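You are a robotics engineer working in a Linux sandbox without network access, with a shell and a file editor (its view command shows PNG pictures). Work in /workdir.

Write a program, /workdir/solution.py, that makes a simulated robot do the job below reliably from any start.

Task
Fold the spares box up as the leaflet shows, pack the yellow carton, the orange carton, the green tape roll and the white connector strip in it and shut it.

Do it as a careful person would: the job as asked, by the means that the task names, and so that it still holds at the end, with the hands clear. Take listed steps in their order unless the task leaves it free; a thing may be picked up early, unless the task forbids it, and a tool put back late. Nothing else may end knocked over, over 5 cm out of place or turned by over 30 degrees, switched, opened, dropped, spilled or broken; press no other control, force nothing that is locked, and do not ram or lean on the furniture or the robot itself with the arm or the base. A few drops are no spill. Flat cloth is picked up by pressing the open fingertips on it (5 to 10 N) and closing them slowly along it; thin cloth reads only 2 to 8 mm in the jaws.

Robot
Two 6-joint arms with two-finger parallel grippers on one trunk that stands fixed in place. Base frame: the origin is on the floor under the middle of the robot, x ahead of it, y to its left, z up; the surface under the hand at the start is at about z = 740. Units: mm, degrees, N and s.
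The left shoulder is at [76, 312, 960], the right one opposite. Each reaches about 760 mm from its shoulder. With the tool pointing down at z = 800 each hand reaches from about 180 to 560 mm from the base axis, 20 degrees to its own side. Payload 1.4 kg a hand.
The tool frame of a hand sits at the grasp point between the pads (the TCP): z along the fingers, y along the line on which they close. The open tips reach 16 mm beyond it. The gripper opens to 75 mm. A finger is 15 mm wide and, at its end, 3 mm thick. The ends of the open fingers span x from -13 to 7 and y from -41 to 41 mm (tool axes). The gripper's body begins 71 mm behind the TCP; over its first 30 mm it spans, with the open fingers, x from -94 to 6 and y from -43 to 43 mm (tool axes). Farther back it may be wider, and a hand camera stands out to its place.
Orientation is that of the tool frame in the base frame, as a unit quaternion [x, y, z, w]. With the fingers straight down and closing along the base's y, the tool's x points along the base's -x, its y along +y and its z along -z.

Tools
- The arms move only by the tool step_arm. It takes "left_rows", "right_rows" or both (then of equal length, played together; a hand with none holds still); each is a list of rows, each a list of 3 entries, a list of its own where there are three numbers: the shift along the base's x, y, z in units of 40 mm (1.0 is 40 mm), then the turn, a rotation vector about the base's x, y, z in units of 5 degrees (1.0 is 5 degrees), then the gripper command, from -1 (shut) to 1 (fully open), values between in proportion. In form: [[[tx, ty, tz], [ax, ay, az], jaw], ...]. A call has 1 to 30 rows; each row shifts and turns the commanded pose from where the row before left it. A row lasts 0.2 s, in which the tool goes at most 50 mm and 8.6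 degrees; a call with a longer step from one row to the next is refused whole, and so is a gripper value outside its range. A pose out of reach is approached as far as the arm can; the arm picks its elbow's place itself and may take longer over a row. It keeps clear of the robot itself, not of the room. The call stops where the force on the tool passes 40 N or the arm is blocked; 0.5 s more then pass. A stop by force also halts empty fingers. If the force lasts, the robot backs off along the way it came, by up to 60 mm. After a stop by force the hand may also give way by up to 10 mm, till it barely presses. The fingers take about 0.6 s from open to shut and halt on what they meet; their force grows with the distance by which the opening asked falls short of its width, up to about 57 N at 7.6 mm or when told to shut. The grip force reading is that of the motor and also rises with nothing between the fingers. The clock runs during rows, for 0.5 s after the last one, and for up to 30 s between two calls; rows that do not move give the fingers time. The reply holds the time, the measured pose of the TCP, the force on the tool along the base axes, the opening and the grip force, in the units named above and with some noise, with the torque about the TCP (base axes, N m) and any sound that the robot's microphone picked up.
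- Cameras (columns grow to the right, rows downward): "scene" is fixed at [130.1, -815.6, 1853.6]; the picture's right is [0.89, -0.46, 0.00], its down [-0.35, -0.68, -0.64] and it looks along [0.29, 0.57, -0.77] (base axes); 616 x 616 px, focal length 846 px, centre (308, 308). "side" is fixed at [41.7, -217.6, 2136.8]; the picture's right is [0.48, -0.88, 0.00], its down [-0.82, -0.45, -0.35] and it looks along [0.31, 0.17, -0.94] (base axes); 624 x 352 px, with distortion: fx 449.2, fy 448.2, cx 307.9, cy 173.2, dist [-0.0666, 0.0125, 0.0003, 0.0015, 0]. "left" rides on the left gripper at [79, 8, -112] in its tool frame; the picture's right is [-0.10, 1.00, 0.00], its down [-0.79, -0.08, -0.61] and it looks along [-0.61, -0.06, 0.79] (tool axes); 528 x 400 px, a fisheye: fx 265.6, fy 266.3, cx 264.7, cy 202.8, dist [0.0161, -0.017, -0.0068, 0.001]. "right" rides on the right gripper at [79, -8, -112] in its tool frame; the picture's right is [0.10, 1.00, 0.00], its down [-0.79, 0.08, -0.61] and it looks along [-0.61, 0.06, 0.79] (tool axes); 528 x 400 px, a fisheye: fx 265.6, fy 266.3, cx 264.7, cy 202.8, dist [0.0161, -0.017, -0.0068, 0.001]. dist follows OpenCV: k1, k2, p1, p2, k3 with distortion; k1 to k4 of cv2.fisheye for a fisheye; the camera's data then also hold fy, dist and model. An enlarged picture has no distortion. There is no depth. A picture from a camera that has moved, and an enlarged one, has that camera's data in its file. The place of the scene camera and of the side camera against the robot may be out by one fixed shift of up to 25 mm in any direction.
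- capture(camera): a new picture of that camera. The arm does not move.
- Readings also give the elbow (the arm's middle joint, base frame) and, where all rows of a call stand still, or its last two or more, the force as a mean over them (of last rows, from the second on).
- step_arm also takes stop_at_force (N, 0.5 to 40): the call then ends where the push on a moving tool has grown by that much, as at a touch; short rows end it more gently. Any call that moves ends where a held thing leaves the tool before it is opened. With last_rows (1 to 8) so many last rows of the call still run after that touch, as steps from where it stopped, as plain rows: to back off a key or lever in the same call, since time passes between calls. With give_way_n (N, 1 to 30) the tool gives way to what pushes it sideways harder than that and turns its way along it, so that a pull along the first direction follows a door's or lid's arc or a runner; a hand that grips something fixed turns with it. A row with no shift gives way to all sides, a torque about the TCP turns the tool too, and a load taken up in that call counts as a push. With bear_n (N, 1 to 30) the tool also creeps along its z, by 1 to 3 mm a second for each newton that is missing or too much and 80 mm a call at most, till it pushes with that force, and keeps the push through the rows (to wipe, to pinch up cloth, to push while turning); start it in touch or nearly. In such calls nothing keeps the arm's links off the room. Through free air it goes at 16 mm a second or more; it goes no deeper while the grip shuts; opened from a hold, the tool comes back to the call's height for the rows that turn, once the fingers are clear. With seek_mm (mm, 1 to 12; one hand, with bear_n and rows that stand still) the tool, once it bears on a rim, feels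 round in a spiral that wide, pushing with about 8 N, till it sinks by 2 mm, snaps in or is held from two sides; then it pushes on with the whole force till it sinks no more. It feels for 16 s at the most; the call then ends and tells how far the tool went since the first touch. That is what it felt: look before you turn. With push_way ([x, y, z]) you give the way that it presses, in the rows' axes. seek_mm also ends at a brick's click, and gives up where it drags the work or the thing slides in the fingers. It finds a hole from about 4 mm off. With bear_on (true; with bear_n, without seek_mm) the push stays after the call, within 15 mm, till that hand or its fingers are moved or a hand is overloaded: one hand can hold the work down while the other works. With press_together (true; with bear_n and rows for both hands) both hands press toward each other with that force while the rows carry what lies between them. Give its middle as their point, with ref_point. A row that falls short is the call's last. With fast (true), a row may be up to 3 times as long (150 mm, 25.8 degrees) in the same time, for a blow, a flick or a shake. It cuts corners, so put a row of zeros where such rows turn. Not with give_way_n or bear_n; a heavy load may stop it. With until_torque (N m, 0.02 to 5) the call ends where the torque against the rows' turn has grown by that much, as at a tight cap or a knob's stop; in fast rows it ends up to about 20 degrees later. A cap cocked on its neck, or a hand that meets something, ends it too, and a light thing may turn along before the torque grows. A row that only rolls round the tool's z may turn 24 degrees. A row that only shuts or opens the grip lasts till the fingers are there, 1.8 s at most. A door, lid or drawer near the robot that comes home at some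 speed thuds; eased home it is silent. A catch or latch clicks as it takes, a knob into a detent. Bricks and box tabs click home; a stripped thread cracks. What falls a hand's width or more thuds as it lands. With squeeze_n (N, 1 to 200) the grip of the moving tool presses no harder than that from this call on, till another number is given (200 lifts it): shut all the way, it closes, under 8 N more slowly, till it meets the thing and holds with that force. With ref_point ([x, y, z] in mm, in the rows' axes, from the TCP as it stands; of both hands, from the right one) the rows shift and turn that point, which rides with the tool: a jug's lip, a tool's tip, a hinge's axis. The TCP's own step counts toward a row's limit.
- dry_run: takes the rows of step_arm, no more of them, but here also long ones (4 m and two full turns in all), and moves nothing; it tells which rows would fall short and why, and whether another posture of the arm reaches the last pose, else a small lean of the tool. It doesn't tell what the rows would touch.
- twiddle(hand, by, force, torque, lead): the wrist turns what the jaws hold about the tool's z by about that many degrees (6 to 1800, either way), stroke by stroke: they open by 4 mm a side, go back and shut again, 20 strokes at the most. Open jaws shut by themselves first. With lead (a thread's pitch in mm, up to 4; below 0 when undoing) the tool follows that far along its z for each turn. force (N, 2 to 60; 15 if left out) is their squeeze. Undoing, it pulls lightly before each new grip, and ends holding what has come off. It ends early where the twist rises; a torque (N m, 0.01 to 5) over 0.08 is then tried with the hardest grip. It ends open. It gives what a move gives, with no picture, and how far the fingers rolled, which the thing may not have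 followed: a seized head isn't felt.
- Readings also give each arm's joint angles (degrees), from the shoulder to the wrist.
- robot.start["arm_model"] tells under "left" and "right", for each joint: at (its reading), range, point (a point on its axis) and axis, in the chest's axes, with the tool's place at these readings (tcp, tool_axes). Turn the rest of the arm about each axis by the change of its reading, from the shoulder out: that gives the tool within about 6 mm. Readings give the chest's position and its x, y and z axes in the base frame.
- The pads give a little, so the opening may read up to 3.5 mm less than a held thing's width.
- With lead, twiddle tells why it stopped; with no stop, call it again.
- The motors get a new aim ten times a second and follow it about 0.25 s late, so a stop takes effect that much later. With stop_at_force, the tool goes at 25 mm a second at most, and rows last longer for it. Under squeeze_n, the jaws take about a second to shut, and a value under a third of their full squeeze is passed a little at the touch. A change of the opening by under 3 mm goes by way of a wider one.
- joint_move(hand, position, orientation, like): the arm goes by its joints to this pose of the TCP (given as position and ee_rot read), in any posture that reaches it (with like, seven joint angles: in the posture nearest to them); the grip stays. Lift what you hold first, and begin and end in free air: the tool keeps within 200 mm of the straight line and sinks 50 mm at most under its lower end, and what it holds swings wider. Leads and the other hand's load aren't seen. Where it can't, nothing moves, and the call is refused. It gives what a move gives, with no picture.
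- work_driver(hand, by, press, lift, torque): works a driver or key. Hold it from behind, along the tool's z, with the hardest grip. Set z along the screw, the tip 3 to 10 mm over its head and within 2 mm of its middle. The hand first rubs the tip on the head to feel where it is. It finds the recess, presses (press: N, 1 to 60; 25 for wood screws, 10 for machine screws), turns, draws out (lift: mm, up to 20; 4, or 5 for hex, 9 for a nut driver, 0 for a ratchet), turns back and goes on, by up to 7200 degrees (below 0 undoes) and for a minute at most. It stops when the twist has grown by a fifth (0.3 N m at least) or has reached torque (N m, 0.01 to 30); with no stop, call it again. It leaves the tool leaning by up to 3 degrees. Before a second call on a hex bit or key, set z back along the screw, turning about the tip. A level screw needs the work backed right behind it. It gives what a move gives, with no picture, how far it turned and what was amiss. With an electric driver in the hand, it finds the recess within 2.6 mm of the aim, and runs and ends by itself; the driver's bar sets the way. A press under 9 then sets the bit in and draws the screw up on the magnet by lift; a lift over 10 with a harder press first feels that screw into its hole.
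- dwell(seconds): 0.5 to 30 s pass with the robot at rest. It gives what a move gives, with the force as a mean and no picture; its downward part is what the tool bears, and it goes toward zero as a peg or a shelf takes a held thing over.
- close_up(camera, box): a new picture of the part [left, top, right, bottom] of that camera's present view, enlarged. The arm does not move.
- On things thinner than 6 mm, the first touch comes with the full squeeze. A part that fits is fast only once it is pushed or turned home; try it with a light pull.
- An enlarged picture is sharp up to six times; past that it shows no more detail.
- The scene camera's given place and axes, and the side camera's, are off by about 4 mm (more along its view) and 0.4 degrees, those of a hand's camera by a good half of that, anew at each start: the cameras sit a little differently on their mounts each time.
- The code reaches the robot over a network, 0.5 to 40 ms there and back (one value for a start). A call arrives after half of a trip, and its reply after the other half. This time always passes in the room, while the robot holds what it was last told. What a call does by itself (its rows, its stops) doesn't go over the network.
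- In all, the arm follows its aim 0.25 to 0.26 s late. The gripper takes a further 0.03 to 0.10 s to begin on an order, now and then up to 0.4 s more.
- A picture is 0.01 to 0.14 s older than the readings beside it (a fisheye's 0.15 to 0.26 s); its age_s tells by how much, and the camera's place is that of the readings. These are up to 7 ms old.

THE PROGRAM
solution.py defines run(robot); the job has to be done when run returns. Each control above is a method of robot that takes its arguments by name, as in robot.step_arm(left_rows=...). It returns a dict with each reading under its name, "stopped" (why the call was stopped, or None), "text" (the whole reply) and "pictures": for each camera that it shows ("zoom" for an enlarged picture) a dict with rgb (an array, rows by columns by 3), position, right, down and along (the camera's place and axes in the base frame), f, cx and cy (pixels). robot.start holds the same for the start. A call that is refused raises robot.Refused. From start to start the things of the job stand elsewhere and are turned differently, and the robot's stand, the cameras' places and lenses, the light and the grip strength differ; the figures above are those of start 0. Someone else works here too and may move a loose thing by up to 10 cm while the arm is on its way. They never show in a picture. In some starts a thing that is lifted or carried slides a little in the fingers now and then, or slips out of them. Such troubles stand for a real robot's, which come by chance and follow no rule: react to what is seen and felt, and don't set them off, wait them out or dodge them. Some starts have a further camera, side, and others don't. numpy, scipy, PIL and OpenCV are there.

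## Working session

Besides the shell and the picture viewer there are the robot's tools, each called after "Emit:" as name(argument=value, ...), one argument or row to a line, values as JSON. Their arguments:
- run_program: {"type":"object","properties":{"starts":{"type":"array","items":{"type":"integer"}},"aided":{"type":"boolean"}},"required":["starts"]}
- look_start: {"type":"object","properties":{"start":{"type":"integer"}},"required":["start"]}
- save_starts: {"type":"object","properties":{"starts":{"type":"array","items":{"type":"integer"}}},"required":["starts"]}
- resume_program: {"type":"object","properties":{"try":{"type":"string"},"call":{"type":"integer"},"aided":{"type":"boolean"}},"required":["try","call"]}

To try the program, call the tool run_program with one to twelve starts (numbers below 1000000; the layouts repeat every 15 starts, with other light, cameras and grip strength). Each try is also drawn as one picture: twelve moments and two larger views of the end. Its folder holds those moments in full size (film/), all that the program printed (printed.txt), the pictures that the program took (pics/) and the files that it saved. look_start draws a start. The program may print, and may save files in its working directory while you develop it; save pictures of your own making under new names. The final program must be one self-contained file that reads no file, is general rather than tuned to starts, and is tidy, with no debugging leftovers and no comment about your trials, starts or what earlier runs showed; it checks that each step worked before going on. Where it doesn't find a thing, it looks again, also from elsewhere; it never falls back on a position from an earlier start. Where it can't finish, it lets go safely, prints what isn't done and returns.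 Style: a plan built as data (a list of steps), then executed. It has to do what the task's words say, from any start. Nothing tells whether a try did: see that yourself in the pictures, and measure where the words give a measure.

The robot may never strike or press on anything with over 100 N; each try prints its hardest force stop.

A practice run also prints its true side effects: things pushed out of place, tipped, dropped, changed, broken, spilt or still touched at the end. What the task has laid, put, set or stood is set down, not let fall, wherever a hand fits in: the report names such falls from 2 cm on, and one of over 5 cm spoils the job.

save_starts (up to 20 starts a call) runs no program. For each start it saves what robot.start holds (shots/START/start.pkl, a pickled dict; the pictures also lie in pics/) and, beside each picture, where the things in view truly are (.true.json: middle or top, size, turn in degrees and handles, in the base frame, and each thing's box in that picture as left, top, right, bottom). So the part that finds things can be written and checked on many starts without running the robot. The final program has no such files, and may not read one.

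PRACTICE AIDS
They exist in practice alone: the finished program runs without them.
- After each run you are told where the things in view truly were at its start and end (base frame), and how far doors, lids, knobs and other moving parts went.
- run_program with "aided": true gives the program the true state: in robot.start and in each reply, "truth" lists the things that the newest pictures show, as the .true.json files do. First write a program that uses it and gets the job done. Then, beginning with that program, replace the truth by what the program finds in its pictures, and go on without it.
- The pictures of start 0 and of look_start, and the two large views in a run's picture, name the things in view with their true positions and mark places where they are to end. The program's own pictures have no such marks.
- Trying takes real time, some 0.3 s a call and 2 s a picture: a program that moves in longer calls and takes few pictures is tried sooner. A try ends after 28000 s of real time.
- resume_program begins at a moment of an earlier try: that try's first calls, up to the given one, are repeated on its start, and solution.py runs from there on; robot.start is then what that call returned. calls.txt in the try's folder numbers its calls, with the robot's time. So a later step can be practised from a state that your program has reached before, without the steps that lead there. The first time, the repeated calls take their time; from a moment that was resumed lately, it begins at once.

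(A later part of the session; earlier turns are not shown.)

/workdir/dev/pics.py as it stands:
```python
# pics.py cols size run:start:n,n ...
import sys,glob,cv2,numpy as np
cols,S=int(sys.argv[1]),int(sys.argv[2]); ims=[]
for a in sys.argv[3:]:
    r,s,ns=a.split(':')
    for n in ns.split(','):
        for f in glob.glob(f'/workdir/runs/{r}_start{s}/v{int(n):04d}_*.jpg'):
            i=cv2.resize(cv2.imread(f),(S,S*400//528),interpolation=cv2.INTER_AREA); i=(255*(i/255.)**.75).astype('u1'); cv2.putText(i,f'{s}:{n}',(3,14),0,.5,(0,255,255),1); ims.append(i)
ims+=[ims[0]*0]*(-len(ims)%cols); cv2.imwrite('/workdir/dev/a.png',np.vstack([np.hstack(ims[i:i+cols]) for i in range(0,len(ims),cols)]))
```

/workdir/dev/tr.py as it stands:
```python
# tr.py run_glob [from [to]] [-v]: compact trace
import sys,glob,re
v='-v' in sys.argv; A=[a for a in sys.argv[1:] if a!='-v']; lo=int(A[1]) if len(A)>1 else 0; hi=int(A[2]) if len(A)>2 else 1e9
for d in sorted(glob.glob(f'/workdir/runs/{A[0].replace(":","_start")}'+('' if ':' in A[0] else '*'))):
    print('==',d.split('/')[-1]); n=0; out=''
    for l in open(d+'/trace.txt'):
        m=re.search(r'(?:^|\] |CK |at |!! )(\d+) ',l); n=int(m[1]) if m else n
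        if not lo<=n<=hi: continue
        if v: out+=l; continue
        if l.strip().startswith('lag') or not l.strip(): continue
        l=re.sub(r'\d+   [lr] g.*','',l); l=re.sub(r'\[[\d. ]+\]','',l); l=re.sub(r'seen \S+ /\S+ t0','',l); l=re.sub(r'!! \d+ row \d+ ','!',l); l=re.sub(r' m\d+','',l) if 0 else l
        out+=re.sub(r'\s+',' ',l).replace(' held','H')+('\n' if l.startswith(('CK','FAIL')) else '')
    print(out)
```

```bash
cd /workdir/dev && ls; ls /workdir/runs | tail -15; python3 tr.py 138:262 700 860 | cut -c1-220 | head -120
```

```text
D.pkl
__pycache__
a.png
all.sh
b.png
build.py
col.py
ed.py
ev.py
ex.py
exp_fold.py
exp_l.py
exp_p1.py
exp_pinch.py
fm.py
g.py
h2.py
hist.py
id.py
id2.py
kin.py
kin0.py
lint.py
main.py
maps.py
miss.py
mk.py
mock.py
mockall.sh
mot.py
mv.py
ov.png
ov.py
p
pics.py
pk.py
reachmap.py
rect.py
sheet.py
sol.sh
sp.py
st.py
t.py
t2.py
tm.py
tone.py
top.py
tr.py
vis.py
vt.py
wrap.py
137_start246
137_start247
137_start248
138_start249
138_start250
138_start251
138_start252
138_start253
138_start254
138_start256
138_start258
138_start259
138_start261
138_start262
138_start263
== 138_start262
[l bw m47] 708 bw=24/20 l=9/11 lf=60/59 CK 708 step 10 
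[l bw m27] FAILED at 741 the card does not give way 
750 bw=54/44 l=5/18 lf=67/59 [l bw m27] NOFIT 755  NOFIT 758  NOFIT 760 760 bw=34/28 l=5/13 lf=66/61 [l bw m27] 813 bw=-4/3 l=26/15 lf=84/68 [l bw m27] FAILED at 846 the card does not give way 
856 bw=57/45 l=3/20 lf=83/68 [l bw m27] NOFIT 861 
```

```bash
cd /workdir/dev && python3 tr.py 138:262 | cut -c1-900 | head -60; ls /workdir/runs/138_start262; ls /workdir/runs/138_start262/pics | tail -60 | tr '\n' ' '
```

```text
== 138_start262
 NOFIT 25  NOFIT 23  NOFIT 21  NOFIT 19  NOFIT 11  NOFIT 13  NOFIT 4  NOFIT 7  NOFIT 4 26 survey 490,-250,-21 /487,-249,-20 t0 l=0/? {'y': '549,175,166', 'o': '504,288,91', 'g': '350,125,120', 'w': '616,114,163'} CK 26 step 0 
[r rs m163] 44 rs=26/31 [r rs m241] !(right): the arm was blocked (hand on something outside)  !(right): the arm was blocked (hand on something outside)  !(right): the arm was blocked (hand on something outside)  !(right): the arm was blocked (hand on something outside)  !(right): the arm was blocked (hand on something outside)  !(right): the arm was blocked (hand on something outside)  FAILED at 69 the right hand met too much force 
76 rs=52/51 [r rs m450H] 92 rs=84/84 [r ls m96] 113 ls=12/13 [r ls m370] 125 ls=65/65 [r ls m450H] 143 ls=83/82 CK 143 step 1 
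[r lbe m-15H] 159 lbe=94/91 [r lfe m-46H] 168 lfe=82/84 [r rfe m-46H] 177 rfe=82/83 [r slide 441,-256,-12 m20] 189 l=0/? [r rbe m-25H] 201 rbe=78/78 [r rbe m-20H] 210 rbe=86/85 CK 210 step 2 
[r iw m118] 231 fw=0/0 wt=0/0 iw=10/10 [r iw m142] 249 fw=0/0 wt=0/0 iw=28/25 CK 249 step 3 
[r fw m60H] !(right): theH thing left the tool [-2.7 1.8 22.3] [ 1.7 -2.5 2.6]  277 fw=52/52 wt=0/1 iw=32/31 CK 277 step 4 
[r iw m55H] 298 fw=52/52 wt=39/50 iw=27/13 CK 298 step 5 
[r fw m0H] !! 320 ['heard: click, click']  333 fw=91/89 wt=88/94 iw=102/86 lfe=89/90 rfe=89/90 ls=90/? rs=89/? CK 333 step 6 
[r slide 506,-262,11 m20] 343 l=0/? [r llw m76] 361 llw=5/0 [r llw m90] 376 llw=13/13 [r llw m303] 387 llw=49/51 [r llw m457H] 407 llw=97/97 [r slide 503,-294,25 m16] 418 l=0/? [r rlw m168] 436 rlw=30/30 [r rlw m257] !(right): theH thing left the tool  456 rlw=55/56 [l rlw m449H] 475 rlw=89/? [l rlw m455H] 491 rlw=90/? CK 491 step 7 
[r lf m121] 515 lf=21/21 [r lf m326] 527 lf=58/59 CK 527 step 8 
[r pick green t240 l0 s0] 536 True gap 47.9 0,0,0 / 355,105,31 z801 t2 -> box 35,45,30 544 517,-246,57 / 517,-241,23 z752 t0 [l pick white t180 l34 s0] 557 True gap 19.2 0,0,0 / 591,124,164 z802 t1 -> table 385,35,60 564 385,35,60 / 374,39,60 z748 t0 [r pick white t0 l12 s0] 576 True gap 19.5 0,0,0 / 380,40,57 z811 t2 -> box 48,-18,270 584 557,-297,297 / 556,-293,-61 z751 t0 [l pick yello t180 l24 s0] 596 True gap 33.3 0,0,0 / 536,179,167 z809 t1 -> table 385,35,60 603 385,35,60 / 379,39,61 z749 t0 [r pick yello t0 l12 s0] 615 True gap 33.6 0,0,0 / 382,41,62 z813 t1 -> box -32,-31,0 623 494,-346,27 / 490,-345,28 z752 t0 [l pick orang t270 l34 s0] 638 True gap 56.7 0,0,0 / 486,295,-88 z811 t0 -> table 385,35,60 645 385,35,60 / 378,37,-119 z749 t0 [r pick orang t0 l12 s0] 657 True gap 29.0 0,0,0 /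 381,37,-118 z811 t2 -> box -43,39,270 666 453,-289,297 / 445,-281,119 z752 t0 CK 672 step 9 
[r slide 428,-94,11 m20]  NOFIT 679  NOFIT 679 679 l=0/? [l bw m47] 708 bw=24/20 l=9/11 lf=60/59 CK 708 step 10 
[l bw m27] FAILED at 741 the card does not give way 
750 bw=54/44 l=5/18 lf=67/59 [l bw m27] NOFIT 755  NOFIT 758  NOFIT 760 760 bw=34/28 l=5/13 lf=66/61 [l bw m27] 813 bw=-4/3 l=26/15 lf=84/68 [l bw m27] FAILED at 846 the card does not give way 
856 bw=57/45 l=3/20 lf=83/68 [l bw m27] NOFIT 861 864 bw=46/32 l=3/16 lf=83/68 [l bw m27] NOFIT 892  FAILED at 892 the box does not stand as it should 
 NOFIT 899  NOFIT 899  NOFIT 899  NOFIT 901  NOFIT 901 901 bw=12/4 l=3/8 lf=84/65 [r slide 432,-256,-3 m20]  NOFIT 908  NOFIT 908 908 l=3/? [l bw m27] FAILED at 941 the card does not give way 
951 bw=48/45 l=10/18 lf=81/65 [r slide 438,-268,-1 m16] 958 l=9/17 [l bw m27] NOFIT 964  NOFIT 967  NOFIT 967  NOFIT 969  NOFIT 969  NOFIT 971 971 bw=44/? l=-3/13 lf=81/68 [r slide 427,-283,0 m20] 979 l=-2/13 [r slide 418,-272,-1 m20] 986 l=-2/14 [l bw m27] 1038 bw=6/? l=15/13 lf=81/69 [r slide 427,-279,0 m20] 1046 l=15/? [l bw m27] FAILED at 1079 the card does not give way 
UNDONE 11 the card does not give way 
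calls.txt
ck.pkl
film
film.png
log.pkl
pics
printed.txt
solution.py
trace.txt
v0004_l.jpg
v0007_l.jpg
v0009_l.jpg
v0011_l.jpg
v0013_l.jpg
v0016_r.jpg
v0019_r.jpg
v0021_r.jpg
v0023_r.jpg
v0025_r.jpg
v0028_r.jpg
v0044_r.jpg
v0046_r.jpg
v0076_r.jpg
v0081_r.jpg
v0092_r.jpg
v0097_r.jpg
v0113_r.jpg
v0115_r.jpg
v0125_r.jpg
v0130_r.jpg
v0143_r.jpg
v0152_r.jpg
v0159_r.jpg
v0161_r.jpg
v0168_r.jpg
v0170_r.jpg
v0177_r.jpg
v0184_r.jpg
v0189_r.jpg
v0194_r.jpg
v0201_r.jpg
v0203_r.jpg
v0210_r.jpg
v0215_r.jpg
v0231_r.jpg
v0233_r.jpg
v0249_r.jpg
v0254_r.jpg
v0277_r.jpg
v0279_r.jpg
v0298_r.jpg
v0300_r.jpg
v0331_r.jpg
v0333_r.jpg
v0338_r.jpg
v0343_r.jpg
v0346_r.jpg
v0361_r.jpg
v0363_r.jpg
v0376_r.jpg
v0378_r.jpg
v0387_r.jpg
v0393_r.jpg
v0407_r.jpg
v0413_r.jpg
v0418_r.jpg
v0420_r.jpg
v0436_r.jpg
v0438_r.jpg
v0456_r.jpg
v0461_l.jpg
v0475_l.jpg
v0477_l.jpg
v0491_l.jpg
v0498_r.jpg
v0515_r.jpg
v0517_r.jpg
v0527_r.jpg
v0538_r.jpg
v0547_r.jpg
v0566_l.jpg
v0578_r.jpg
v0586_r.jpg
v0605_l.jpg
v0617_r.jpg
v0625_r.jpg
v0627_r.jpg
v0629_r.jpg
v0647_l.jpg
v0660_r.jpg
v0668_r.jpg
v0670_r.jpg
v0672_r.jpg
v0674_r.jpg
v0679_r.jpg
v0682_r.jpg
v0684_l.jpg
v0708_l.jpg
v0711_r.jpg
v0713_l.jpg
v0748_r.jpg
v0750_r.jpg
v0753_r.jpg
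v0755_l.jpg
v0758_l.jpg
v0760_l.jpg
v0763_r.jpg
v0765_l.jpg
v0789_r.jpg
v0811_l.jpg
v0813_l.jpg
v0816_r.jpg
v0818_l.jpg
v0854_r.jpg
v0856_r.jpg
v0859_r.jpg
v0861_l.jpg
v0864_l.jpg
v0867_r.jpg
v0869_l.jpg
v0892_r.jpg
v0899_r.jpg
v0901_r.jpg
v0903_r.jpg
v0908_r.jpg
v0911_r.jpg
v0913_l.jpg
v0949_r.jpg
v0951_r.jpg
v0953_r.jpg
v0958_r.jpg
v0961_r.jpg
v0964_l.jpg
v0967_l.jpg
v0969_l.jpg
v0971_l.jpg
v0974_r.jpg
v0979_r.jpg
v0981_r.jpg
v0986_r.jpg
v0989_r.jpg
v0991_l.jpg
v1014_r.jpg
v1036_l.jpg
v1038_l.jpg
v1041_r.jpg
v1046_r.jpg
v1049_r.jpg
v1051_l.jpg
767_left.json 767_left.png 771_right.json 771_right.png 773_left.json 773_left.png 808_right.json 808_right.png 810_right.json 810_right.png 814_right.json 814_right.png 816_left.json 816_left.png 819_left.json 819_left.png 821_left.json 821_left.png 824_right.json 824_right.png 826_left.json 826_left.png 850_right.json 850_right.png 873_left.json 873_left.png 875_left.json 875_left.png 878_right.json 878_right.png 880_left.json 880_left.png 917_right.json 917_right.png 919_right.json 919_right.png 922_right.json 922_right.png 924_left.json 924_left.png 927_left.json 927_left.png 930_right.json 930_right.png 932_left.json 932_left.png 956_right.json 956_right.png 963_right.json 963_right.png 965_right.json 965_right.png 967_right.json 967_right.png 972_right.json 972_right.png 975_right.json 975_right.png 977_left.json 977_left.png 
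```

```bash
cd /workdir && wc -l src/*; cat src/80_steps.py
```

```text
    81 src/10_base.py
   100 src/20_arm.py
   123 src/30_blank.py
   361 src/40_vision.py
   132 src/45_table.py
   257 src/50_motion.py
   415 src/60_cell.py
   407 src/70_folds.py
   288 src/75_pack.py
    79 src/80_steps.py
  2243 total


# ---------------------------------------------------------------- the steps

def fold(cell, names, least, ways_for):
    """Work on the panels until each is seen to stay at its least angle or more."""
    for done in itertools.count():
        due = [name for name, angle in zip(names, np.resize(least, len(names))) if cell.belief.bend(name) < angle]
        if not due:
            return
        if done == 5 * len(names):
            raise Failed(f'the {due[0]} does not stay folded')
        while not cell.perform([way for name in due for way in ways_for(cell.belief, name)]):
            put_aside(cell)


def pack(cell):
    """Set the spares down in the box, first bringing nearer those that no hand can take there."""
    cell.park()
    search_table(cell)
    for _ in range(5 * len(SPARES)):
        if not cell.loose:
            return
        if move := next_carry(cell):
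            carry(cell, *move)
        elif not (any(draw_nearer(cell, name) for name in list(cell.loose)) or
                  any(cell.slide_box(lambda place: next_carry(cell.with_box_at(place), need), 0) for need in (7, 1))):
            cell.table.berth = max(cell.table.berth - 4, -2)
            raise Failed(f'no hand can take the {next(iter(cell.loose))}')
    raise Failed('the spares do not stay in the hand')


def recover(cell):
    """Let go of everything and take both hands away."""
    for hand in sorted(SIDE, key=lambda hand: hand == cell.holder):
        with contextlib.suppress(Failed):
            cell.arms[hand].withdraw()
    cell.holder = None


Step = namedtuple('Step', 'task action arguments', defaults=((),))
PLAN = [
    Step('find the blank and the spares', Cell.survey),
    Step('fold both sides up', fold, (SIDES, 79, functools.partial(raise_ways, fold=150))),
    Step('turn the four ears in', fold, (EARS, (68, 68, 82, 82), ear_ways)),
    Step('lift the edge of the inner wall', fold, (['inner wall'], 17, functools.partial(raise_ways, fold=48))),
    Step('raise the front wall', fold, (['front wall'], 35, front_wall_ways)),
    Step('bend the wall top over', fold, (['inner wall'], 42, wall_top_ways)),
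    Step('roll the inner wall in until its tabs hold', fold, (['front wall'], 84, inner_wall_ways)),
    Step('fold the lid wings up', fold, (WINGS, 89, wing_ways)),
    Step('fold the lid flap up', fold, (['lid flap'], 52, functools.partial(raise_ways, fold=105))),
    Step('pack the four spares', pack),
    Step('raise the back wall and the lid', fold, (['lid'], 18, back_wall_ways)),
    Step('shut the lid with its wings and its flap inside', fold, (['lid'], 177, lid_ways)),
    Step('take the hands away', Cell.park),
]


def attempt(cell, step, tries=5):
    """Do a step, starting anew after a mishap. Gives what went wrong if it stays undone."""
    for again in range(tries):
        try:
            if again and cell.table:
                cell.reassess()
            return step.action(cell, *step.arguments)
        except (Failed, cell.robot.Refused, np.linalg.LinAlgError, cv2.error) as mishap:
            reason = str(mishap)
            recover(cell)
    return reason


def run(robot):
    cell = Cell(robot)
    for number, step in enumerate(PLAN):
        reason = attempt(cell, step)
        if reason:
            print(f'Stopped because {reason}. Not done:', '; '.join(left.task for left in PLAN[number:]))
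            return
    print('The box is folded, packed and shut.')
```

```bash
cd /workdir && cat src/70_folds.py
```

```text
# ---------------------------------------------------------------- ways to fold

SIDES = ['left side', 'right side']
EARS = ['left front ear', 'right front ear', 'left back ear', 'right back ear']
WINGS = ['left lid wing', 'right lid wing']
FRONT = ['front wall', 'wall top', 'inner wall', *EARS[:2]]
LID = ['back wall', 'lid', 'lid flap', *WINGS]
SIZE = {'left side': 48, 'right side': 48, 'left lid wing': 40.5, 'right lid wing': 40.5,
        'lid flap': 39, 'inner wall': 45.3, 'front wall': 56}
PRESS = 19
CREEP = 12  # seconds for which a fold is held so that it sets


def springs_back_to(angle):
    return 0.62 * angle - 4


class Site:
    """Frame on the table under a crease: x outward across it, y along it, z up."""

    def __init__(self, name, facing, along=0, lean=0):
        panel = PANELS[name]
        self.axes = rz(atan(*panel.outward[::-1]))
        self.origin = np.array([*panel.crease, 0]) + self.axes[:, 1] * along
        self.facing, self.lean = facing, lean

    def pose(self, out, up, tilt, gap, shift=0, press=0, at=0):
        """The hand with its jaws across the crease and its top leaning outward by tilt.

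        The point (out, up) lies on the line of the fingertips, shift outward of their middle;
        the hand presses down on the point of that line that lies at outward of their middle.
        """
        rot = self.axes @ ry(tilt) @ rx(self.lean) @ rz(-90 * self.facing) @ DOWN
        tip = self.origin + self.axes @ [out, 0, up] - rot[:, 1] * self.facing * shift
        return Pose(tip, rot, gap, -press * UP, np.array([0, at * self.facing, 0.0]))

    def pinning(self, pin, roll, gap, press=PRESS, up=2):
        """The inner fingertip stands so far inside the crease and the hand rolls inward on it."""
        return self.pose(-pin, up, -roll, gap, -gap / 2, press, -gap / 2)

    def swung(self, pose, angle):
        """The pose folded up about the crease."""
        rot, pivot = turn(-self.axes[:, 1] * angle), self.origin + UP * CARD / 2
        return pose._replace(tip=pivot + rot @ (pose.tip - pivot), rot=rot @ pose.rot)


def lift_edge(site, size, angle, roll):
    """Pinch a low panel between its edge and its crease and roll it up.

    The outer fingertip stays on the table until the inner one has slid to the crease.
    """
    span = size * cos(angle)

    def beyond(out, up, tilt, gap=JAW_OPEN, press=0):
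        return site.pose(span + out, up, tilt, gap, gap / 2, press)

    clear = 5 + angle / 10
    gaps = np.arange(span + 3, JAW_OPEN - 2.5, 3.2)[::-1]
    slide = [beyond(np.interp(gap, (62 - angle / 2, JAW_OPEN), (-4, clear)), -1, atan(CARD, gap),
                    gap, 13) for gap in gaps]
    pinch = [beyond(-4, -1, tilt, span + 1, press) for tilt, press in ((3, 15), (2, 17), (0.5, PRESS))]
    pinch += [site.pinning(0, part, span - 2, PRESS * min(1, 1.4 - part / 80))
              for part in (2, 5, 8, *range(12, roll, 5), roll)]
    pinch = [pose._replace(gap=span - 12) for pose in pinch]
    opening = [site.pinning(0, min(roll, part), gap, 6) for part, gap in
               zip(np.linspace(roll, 36, 5), np.linspace(span - 2, size + 14, 5))]
    return [Leg([beyond(clear, 16 + size * sin(angle), 4), beyond(clear, 4, 4)], {}, SETTLE),
            Leg([beyond(clear, -1, 3.5), beyond(clear, -1, 2.5, press=13)] + slide,
                {'speed': 12, **FULL}),
            *(Leg(pinch[part], {'squeeze_n': 16}) for part in np.s_[:3, 3:5, 5:7, 7:9]),
            Leg(pinch[9:], {'squeeze_n': 16}, CREEP / 2),
            Leg(opening + [site.pinning(pin, min(roll, 36) * part, size + 14, 0, up)
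                           for pin, part, up in ((1, 1, 8), (22, 0.8, 45))])]


def face_grip(site, size, angle, tilt):
    """Legs that take a raised panel flat between the pads, and the poses of that grip."""
    depth = min((size * sin(angle) - 2 - 13 * sin(abs(site.lean))) / cos(tilt), size - 15)
    skew = depth * cos(angle + tilt) / sin(angle + tilt)
    clear = np.interp(angle, (15, 60), (5, 18))

    def at(fold, lean, gap, deeper=0, shift=0, press=0):
        return site.pose(size * cos(fold) - (depth + deeper) * sin(lean),
                         size * sin(fold) + CARD / 2 - (depth + deeper) * cos(lean),
                         lean, gap, shift, press)

    def gripping(fold, gap=0, press=0, drawn=False):
        return at(fold, 90 - fold, gap, -depth - 14 if drawn else 0, 0, press)

    wide = skew + clear + 18
    shut = [at(angle, tilt, gap, 1, max(skew / 2, gap / 2 - clear * gap / wide))
            for gap in [*np.linspace(wide, 0, 6), 0, 0]]
    return [Leg([at(angle, tilt, wide, deeper, wide / 2 - clear) for deeper in (-depth - 16, -depth - 6)],
                {}, SETTLE),
            Leg(shut + [gripping(90 - tilt)], {'speed': 40, **FULL})], gripping


def bend_over(site, size, angle, tilt, roll):
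    """Grip a raised panel and bend it past upright."""
    legs, gripping = face_grip(site, size, angle, tilt)
    rest = max(angle, springs_back_to(90 + roll)) + 8
    return legs + [
        Leg([gripping(fold, press=5) for fold in np.linspace(90 - tilt, 90 + roll, 10)[1:]],
            {'speed': 40}, CREEP),
        Leg([gripping(fold, press=2) for fold in np.linspace(90 + roll, rest, 6)]
            + [gripping(rest, gap) for gap in (5, 10, 20, 40)] + [gripping(rest, 40, drawn=True)])]


def press_over(site, size, angle, fold, slope):
    """Lay a steep panel over with a face of the shut fingers that flattens to the slope on the way.

    At first the face slides up along the panel's edge, so that friction helps to raise it.
    """
    upright, corner = (np.interp(abs(site.facing), (1, 1.5, 2), values) for values in ((82, 53, 45), (3, 8, 10)))
    near, rest = min(fold - 24, 132), springs_back_to(fold) + 12

    def at(bend, beside=0, above=0):
        face = np.interp(bend, (105, 140), (60, slope))
        slant, reach = min(face, 180 - bend), np.interp(bend, (50, 100), (27, 15))
        return site.pose(size * cos(bend) + reach * cos(slant) + corner + beside,
                         size * sin(bend) - reach * sin(slant) + 7 * sin(abs(site.lean)) + above, face - upright, 0)

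    def pushing(bend):
        way = site.axes @ [-sin(min(bend, 147)), 0, cos(min(bend, 147))]
        return at(bend)._replace(force=way * np.interp(bend - angle, (0, 45, 75), (0, 3.3, 5)))

    return [Leg([at(angle, 8, above) for above in (45, 12)], {'speed': 70}, SETTLE),
            Leg([at(angle, 8)] + [pushing(bend) for bend in np.linspace(angle, near, 10)], {'speed': 30, **FULL}),
            Leg([pushing(near + (fold - near) * part) for part in (0.1, 0.4, 0.7, 0.9, 1)],
                {'speed': 30, 'most': 3}, CREEP),
            Leg([at(*values) for values in np.linspace((fold, 0, 0), (rest, 0, 8), 5)] + [at(rest, 5, 40)],
                {'speed': 60})]


def raise_ways(belief, name, fold):
    """Ways to bring a side, wing, flap or wall further toward the given fold."""
    size, angle, ways = SIZE[name], belief.angle(name), []
    spread = 18 if 'wing' in name or 'wall' in name else 45
    carried = [other for other in PANELS if _hangs_on(other, name)]

    def offer(reached, cost, legs, held=False):
        if springs_back_to(reached) > angle + 4 or reached >= fold:
            ways.append(Way(3 * min(reached, fold) - cost - abs(along) / 10, legs, carried,
                            {name: springs_back_to(reached)}, held=held))

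    for facing, along in itertools.product((1, -1), (0, spread, -spread)):
        for roll in (26, 32, 40, 48, 56) if angle < 45 else ():
            offer(angle + roll, 0, lift_edge(Site(name, facing, along), size, max(angle, 0), roll))
        tilts = {min(limit, max(0, slope - angle)) for slope in (52, 65, 85) for limit in (8, 50)}
        rolls = {min(roll, fold - 90) for roll in (5, 25, 45, 62)}
        for lean in (0, 22, -22) if fold > 90 else ():
            site = Site(name, facing, along, lean)
            for tilt, roll in itertools.product(tilts, rolls):
                if angle < 50 and angle + tilt > 51 and size * sin(angle) > 8 + abs(lean) / 3:
                    offer(90 + roll, (abs(lean) - tilt) / 2, bend_over(site, size, angle, tilt, roll))
    for facing, along, lean, slope in itertools.product((2, 1.5, -1.5, 1, -1), (0, spread, -spread), (0, 22, -22),
                                                        (30, 42) if angle > 46 else ()):
        site = Site(name, facing, along, lean)
        offer(fold, abs(lean) + slope - 30, press_over(site, size, angle, fold, slope), True)
    return ways


def wing_ways(belief, name):
    """A wing should end leaning in a little, so it is pressed further down only if less was too little."""
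    return raise_ways(belief, name, np.interp(belief.angle(name), (78, 82, 89), (157, 162, 159)))


def ear_ways(belief, name):
    """Ways to take an ear between the pads and turn it about its crease."""
    panel, ways = PANELS[name], []
    side, angle = panel.parent, belief.angle(name)
    upward = np.array([np.sign(panel.crease[0]), 0, 0])
    outward = np.array([*panel.outward, 0.0])

    def at(fold, lean, gap, height=24, skew=0):
        angles = belief.angles
        angles[[NUMBER[side], NUMBER[name]]] = lean, fold
        rots, shifts = panel_frames((0, 0, 0), angles)
        rot, shift = rots[NUMBER[name]], shifts[NUMBER[name]] - TABLE * UP
        point = (np.array([PANELS[side].crease[0], panel.crease[1], 0]) + upward * height
                 + outward * (35 + 8 * facing))
        axes = np.array([outward * facing, np.cross(outward * facing, upward), -upward]).T
        return Pose(rot @ point + shift, rot @ turn(crease_axis(panel) * skew) @ axes, gap)

    for facing, skew, lean, top in itertools.product((1, -1), (0, 25), (82, 92), (135, 148)[:1 + ('back' in name)]):
        first, rest = angle + skew, springs_back_to(top)
        shut = [at(angle + skew * part, lean, 40 * (1 - part), 24, skew * (1 - part))
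                for part in (0.25, 0.5, 0.75, 1, 1, 1)]
        if rest > angle + 5:
            ways.append(Way(2 * (top - 135) - skew / 5 - lean / 2, [
                Leg([at(angle, lean, 40, height, skew) for height in (62, 24)], {'speed': 60}),
                Leg(shut + [at(fold, 88, 0) for fold in np.linspace(first, (first + top) / 2, 6)], FULL),
                Leg([at(fold, 88, 0) for fold in np.linspace((first + top) / 2, top + 4, 6)], {}, CREEP),
                Leg([at(fold, 88, 0) for fold in np.linspace(top, rest + 12, 5)]
                    + [at(rest + 5, 86, gap) for gap in (8, 16, 30, 40)] + [at(rest + 5, lean, 40, 66)])],
                [name, side], {name: rest}, {side: belief.angle(side)}, True))
    return ways


def front_wall_ways(belief, name):
    """Ways to grip the inner wall and swing the front wall up by it."""
    start, angle, ways = belief.angle(name), belief.bend('inner wall'), []
    for facing, tilt, bend in itertools.product((1, -1), (50, 40, 30), (40, 25, 10)):
        wall = Site(name, facing)
        legs, gripping = face_grip(Site('inner wall', facing), SIZE['inner wall'], angle, tilt)
        legs = [leg._replace(poses=[wall.swung(pose, start) for pose in leg.poses]) for leg in legs]
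        ways.append(Way(tilt + bend / 2, legs + [
            Leg([wall.swung(gripping(inner)._replace(force=-3 * wall.axes[:, 0] - UP), fold)
                 for fold, inner in np.linspace((start, 90 - tilt), (92, bend), 12)], {'most': 8}, CREEP),
            Leg([wall.swung(gripping(inner), fold) for fold, inner in np.linspace((92, bend), (58, 32), 5)]
                + [wall.swung(gripping(32, *values), 58) for values in ((5,), (15,), (40,), (40, 0, True))])],
            FRONT, {name: 52, 'inner wall': 30}, held=True))
    return ways


def wall_top_ways(belief, name):
    """Ways to break the wall top's first crease while the pads hold its second one flat."""
    wall, ways = belief.angle('front wall'), []
    for facing, roll in itertools.product((1, -1), (55, 48, 40)):
        site, last = Site('front wall', facing, 18 * facing), min(60, roll + 10)

        def at(fold, roll, gap, shift=0, radius=46, above=0, press=0):
            return site.pose(radius * cos(fold) - above * sin(roll),
                             radius * sin(fold) + CARD / 2 + above * cos(roll), -roll, gap, shift, press)

        grip = [at(wall + (78 - wall) * part, -12, 50 * (1 - part), -14 * (1 - part))
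                ._replace(force=-1.8 * part * site.axes[:, 0]) for part in (0, 0.2, 0.4, 0.6, 0.8, 1, 1, 1)]
        bend = [at(fold, part, 0, 0, 47.5, press=3)
                for fold, part in zip(np.linspace(78, last, 10), np.linspace(-12, roll, 10))]
        back = [at(last, part, 0, 0, 48) for part in np.linspace(roll, 24, 4)]
        ways.append(Way(roll, [
            Leg([at(wall, -5, 50, -14, above=72), at(wall, -5, 50, -14, above=62)], {}, SETTLE),
            Leg(grip, {'speed': 50, **FULL}),
            Leg(bend[:5], {'most': 14}),
            Leg(bend[5:], {'most': 14}, CREEP),
            Leg(back + [at(last, 24, gap, 0, 48, above) for gap, above in ((6, 0), (16, 3), (40, 12), (40, 66))])],
            FRONT, {name: 24}, {'front wall': wall, 'wall top': 37}, True))
    return ways


def inner_wall_ways(belief, name):
    """Ways to press the inner wall down over the ears, pinch it upright and push its tabs home.

    The pinch leans inward, which lifts the tabs as they slide over the base. For the last push
    the hand leans along the wall, so that the edge of its body bears on the wall top.
    """
    wall, start, ways = belief.angle(name), belief.bend('inner wall'), []
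    for facing, lean in itertools.product((1, -1), (8, 18, 0)):
        site = Site(name, facing, 55 * facing)

        def at(out, up, gap=68, press=0, tilt=lean):
            return site.pose(out, up, tilt, gap, -gap / 2, press, -gap / 2)

        def on_face(fold, bend, above=0):
            out, up = (48.5 * f(fold) + 7 * f(fold + 0.7 * bend) + 36 * f(fold + bend)
                       + (CARD / 2 + above) * f(fold + bend - 90) for f in (cos, sin))
            return at(out, up + CARD / 2)

        def astride(aside, up, press, gap=4):
            pose = Site(name, facing, 55 * facing, aside * facing).pose(-3, up, -press / 8, gap, 0, press)
            return pose._replace(lever=PALM)

        push = [on_face(*angles) for angles in np.linspace((wall, start), (72, start + 8), 4)]
        over = [at(*values) for values in ((-23, 74, 68, 0), (-28, 68, 68, 1), (-31, 62, 68, 1), (-33, 56, 68, 2),
                                           (-34, 50, 68, 2), (-34, 44, 62, 3), (-33, 38, 54, 3), (-32, 32, 44, 3),
                                           (-29, 26, 34, 3))]
        ways.append(Way(-abs(lean - 8), [
            Leg([on_face(wall, start, above) for above in (40, 12)], {'speed': 60}, SETTLE),
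            Leg(push + [pose for pose in over if pose.tip[2] < push[-1].tip[2]],
                {'speed': 40, 'most': 8, **FULL}, within=14),
            Leg([at(-27, 20, 33, 3, -4), at(-23, 14, 32, 3, -13)]),
            Leg([at(out, 13, gap, 5, -13) for out, gap in ((-18, 24), (-13, 16), (-8, 8), (-8, 4), (-8, 4))],
                {'squeeze_n': 40}),
            Leg([astride(0, 12, 2)], {'squeeze_n': 9}),
            Leg([astride(15, 10, 0), astride(26, 13, 8), astride(26, 13, 17)]),
            *(Leg([astride(26, 13, 22)] * 3 + [astride(26, 13, 22, 13)], {'jolts': 2, 'squeeze_n': squeeze}, 3)
              for squeeze in (9, 30)),
            Leg([astride(20, 13, 0, 13), site.pose(-3.5, 25, 0, 40), site.pose(-3.5, 70, 0, 40)], FULL)],
            FRONT + SIDES + ['base'], {name: 89.5, 'inner wall': 92},
            {'wall top': 87, **dict.fromkeys(SIDES + EARS[:2], 89)}, True, dict(zip(FRONT, (52, 48, 62)))))
    return ways


def wall_grips():
    """Pairs of legs with which the helping hand takes hold of a finished wall and leaves it."""
    for facing, side in itertools.product((1, -1), (1, -1)):
        for site, out in ((Site('front wall', facing, 40 * side), -3.5),
                          (Site('right side' if side > 0 else 'left side', facing, -25 * side, 22 * side), 0)):
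            def leg(*values):
                poses = [site.pose(out, 29, 0, gap, 0, press) for _, gap, press in values]
                return Leg([drawn_back(pose, drawn) for pose, (drawn, _, _) in zip(poses, values)],
                           {'speed': 60, **FULL}, 0, True)

            yield (leg((55, 34, 0), (0, 34, 0), (0, 18, 0), *[(0, 0, 0)] * 3, (0, 0, 6)),
                   leg((0, 0, 0), (0, 18, 0), (0, 34, 0), (55, 34, 0)))


def back_wall_ways(belief, name):
    """Ways to swing the lid up by a wing, so that its creases are broken and it stays off the table."""
    start, ways = (belief.angle('back wall'), belief.angle(name)), []
    for side, facing, lean, lift in itertools.product((1, -1), (1, -1), (48, 36, 12), (72, 62, 55)):
        if facing != side and lean > 12:
            continue
        angle, wing = belief.angle(WINGS[side > 0]) + 2, Site(WINGS[side > 0], facing, -10 * side, -lean * side)

        def at(fold, bend, gap=0, drawn=0):
            pose = drawn_back(wing.pose(18 * cos(angle), 18 * sin(angle) + CARD / 2, 90 - angle, gap), drawn)
            return Site('back wall', 1).swung(Site('lid', 1).swung(pose, bend), fold)

        bent, rest = (lift - 26, 28), (springs_back_to(lift) - 12, 12)
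        legs = [Leg([at(*start, 30, drawn) for drawn in (75, 55)], {}, SETTLE),
                Leg([at(*start, gap) for gap in (30, 20, 10, 0, 0, 0)], {'speed': 60, **FULL}),
                Leg([at(*angles) for angles in np.linspace(start, (lift, 0), 7)], {'most': 5}, CREEP),
                Leg([at(*angles) for angles in np.linspace((lift, 0), bent, 4)], {'most': 5}, CREEP / 2),
                Leg([at(*angles) for angles in np.linspace(bent, rest, 4)]
                    + [at(*rest, gap) for gap in (6, 18, 30)] + [at(*rest, 30, 70)], {'speed': 70})]
        ways += [Way(lift - lean / 5 + (angle - 95) / 2, [grip, *legs, leave], LID + FRONT + SIDES,
                     {'back wall': 18, name: 8}) for grip, leave in wall_grips()]
    return ways


def lid_ways(belief, name):
    """Ways to push the lid over from behind while the helping hand holds the box and tucks the flap.

    The push begins at the lid's crease and only ever slides away from it, so that the back wall
    is upright when the wings go in. The lower finger backs that wall up, also against the tuck.
    """
    wall, lid, ways = belief.angle('back wall'), belief.angle(name), []
    for facing, front_facing, tilt in itertools.product((1, -1), (1, -1), (54, 47, 40)):
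        hinge, front = Site('back wall', facing), Site('front wall', front_facing)

        def at(fold, bend, reach, gap=0, above=0, press=0):
            above += (153 - reach) * math.tan(np.clip(98 - tilt - fold - bend, 0, 50) * RAD)
            out, up = (48.2 * f(fold) + reach * f(fold + bend) + (2 + above) * f(fold + bend - 90)
                       for f in (cos, sin))
            return hinge.pose(out, max(up + CARD / 2, 6), tilt, gap, -gap / 2, press, -gap / 2)

        def run(first, last, count):
            return [at(*values) for values in np.linspace(first, last, count)]

        def astride(fold, bend, above=0, press=0):
            gap = np.interp(bend, (30, 52, 62, 80), (13 / cos(tilt), 26 / cos(tilt), 74, 42 / sin(tilt)))
            return at(fold, bend, (gap * cos(tilt) - 4) / sin(bend), gap, above, press)

        def on_top(out, up, lean=32, gap=0, press=0):
            return front.pose(out, up, lean, gap, 0, press)

        def tuck(rise, flap, beyond=0):
            return front.pose(153.3 * cos(rise) + 26 * cos(flap - rise) - 161.6 - beyond,
                              153.3 * sin(rise) - 26 * sin(flap - rise) + 49.6, 44 - rise, 40, 20, 0, 20)

        leaning, bend = np.multiply((0.56, 0.44), 123 - tilt), np.clip(lid + 4, 30, 56)
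        lifting = run((wall, lid, 125), (*leaning, 115), 5) if wall + lid < 108 - tilt else []
        under = at(wall, lid, 125, above=10) if lifting else at(*leaning, 18, above=8)
        raising = [Leg(lifting + [at(*leaning, 18)], {'speed': 70}),
                   Leg(run((*leaning, 18), (92, 28, 18), 6), {'speed': 30, 'most': 5}, CREEP)]
        if wall > 38:
            under, raising = astride(wall, bend, 12), []
        ways.append(Way(tilt / 2, [
            Leg([on_top(-3.5, 100), on_top(-3.5, 60)], {}, SETTLE, True),
            Leg([on_top(-3.5, 53), on_top(-3.5, 52, press=12)], {'speed': 15}, 0, True),
            Leg([under._replace(tip=under.tip + step) for step in ((0, 50, 80), (0, 50, 0), 0)]),
            *raising,
            Leg([astride(max(wall, 48), bend, 6)], {'speed': 60}),
            Leg([astride(fold, bend) for fold in (60, 72, 84, 92, 92)], {'speed': 30, 'most': 5}),
            Leg([astride(91, angle) for angle in np.linspace(bend, 62, 7)], {'speed': 25, 'most': 6}, within=8),
            Leg([astride(90, 62, press=1.5)]),
            Leg([on_top(-3.5, 52), on_top(-3.5, 62), on_top(50, 75), on_top(60, 130, 20, 40),
                 on_top(20, 165, 5, 40)], {}, 0, True, {'back wall': 89, 'lid': 60}),
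            Leg([tuck(40, 50), tuck(33, 50)], {'speed': 50}, SETTLE, True),
            Leg([tuck(28, 62), tuck(27, 80)], {'speed': 30}, 0, True),
            Leg([astride(94, 62)]),
            Leg([tuck(*values) for values in ((27, 96, 3), (26, 112, 7), (24, 122, 10), (20, 122, 10), (15, 122, 10),
                                              (10, 116, 8), (6, 112, 7))], {'speed': 30, 'most': 5}, 0, True),
            Leg([astride(90, 83), astride(90, 84, press=4)], {'speed': 40}),
            Leg([tuck(11, 104), tuck(12, 60), on_top(-5, 90, 25, 40), on_top(-18, 90, -3, 22)], {'speed': 50}, 0, True),
            Leg([on_top(-18, 52, -3, 22), on_top(-18, 51, -3, 22, 7)], {'speed': 25}, 2 * CREEP, True),
            Leg([astride(90, 88), drawn_back(astride(90, 88), 70)], {'speed': 40}),
            Leg([on_top(-18, 52, -3, 22), on_top(-18, 110, -3, 22)], {'speed': 40}, 0, True)],
            LID + FRONT, {'back wall': 88, name: 93}, {'lid flap': 85, **dict.fromkeys(WINGS + EARS[2:], 90)}))
    return ways


def slide_ways(belief, goal):
    """Ways to slide the box to a place by a standing side."""
    start, ways = belief.place, []
    step = np.r_[(rz(-start[2]) @ (goal - start))[:2], goal[2] - start[2]]

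    def along_the_way(pose, part=1.0):
        pose = placed(pose, step * part)
        return pose._replace(tip=pose.tip - TABLE * UP)

    for name, facing, along in itertools.product(('left side', 'right side'), (1, -1), (0, 35, -35)):
        angle, site = belief.angle(name), Site(name, facing, along)
        for lean in (max(angle, 75), 90) if angle > 55 else ():
            def at(radius, gap):
                return site.pose(radius * cos(lean), radius * sin(lean) + 1.4, 90 - lean, gap)
            ways.append(Way(20 - abs(along) / 10 - abs(lean - angle) / 3, [
                Leg([at(64, 44), at(27, 44)], {'speed': 60}),
                Leg([at(27, gap) for gap in (30, 20, 10, 0, 0, 0)]
                    + [along_the_way(at(28, 0), part) for part in np.linspace(0, 1, 8)],
                    {'speed': 70, 'spin': 20, **FULL}),
                Leg([along_the_way(at(*values)) for values in ((28, 10), (28, 44), (64, 44))])],
                [name], moves={name: angle}))
    return ways
```

```bash
cd /workdir/dev && export OMP_NUM_THREADS=1 OPENBLAS_NUM_THREADS=1; python3 pics.py 3 520 138:262:708,711,713,748,750,755 && python3 tr.py 138:262 708 752 -v | cut -c1-250 | head -70
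```

```text
== 138_start262
708 seen 429,-92,9 /426,-92,11 t0 bw=24/20 l=9/11 lf=60/59 [232.8 310.5]
CK 708 step 10
[l bw m27] 741   l g0/42N(-1,-1,-1) l11 lf59 | g0/43N(-3,-1,-1) l11 lf59 | g0/43N(-5,3,-5) bw39 l20 | g0/43N(0,0,1)F1,-3,0 bw91 l24 | g22/0N(-1,1,0) bw45 l13 | g22/0N(-2,2,-1)F1,-3,0 bw90 l22

FAILED at 741 the card does not give way
750 seen 436,-105,7 /433,-102,8 t0 bw=54/44 l=5/18 lf=67/59 [235.6 283.6]
[l bw m27]    NOFIT 755 [ 9.  69.6]
   NOFIT 758 [ 52.  270.8]
   NOFIT 760 [ 71.5 308.9]
```

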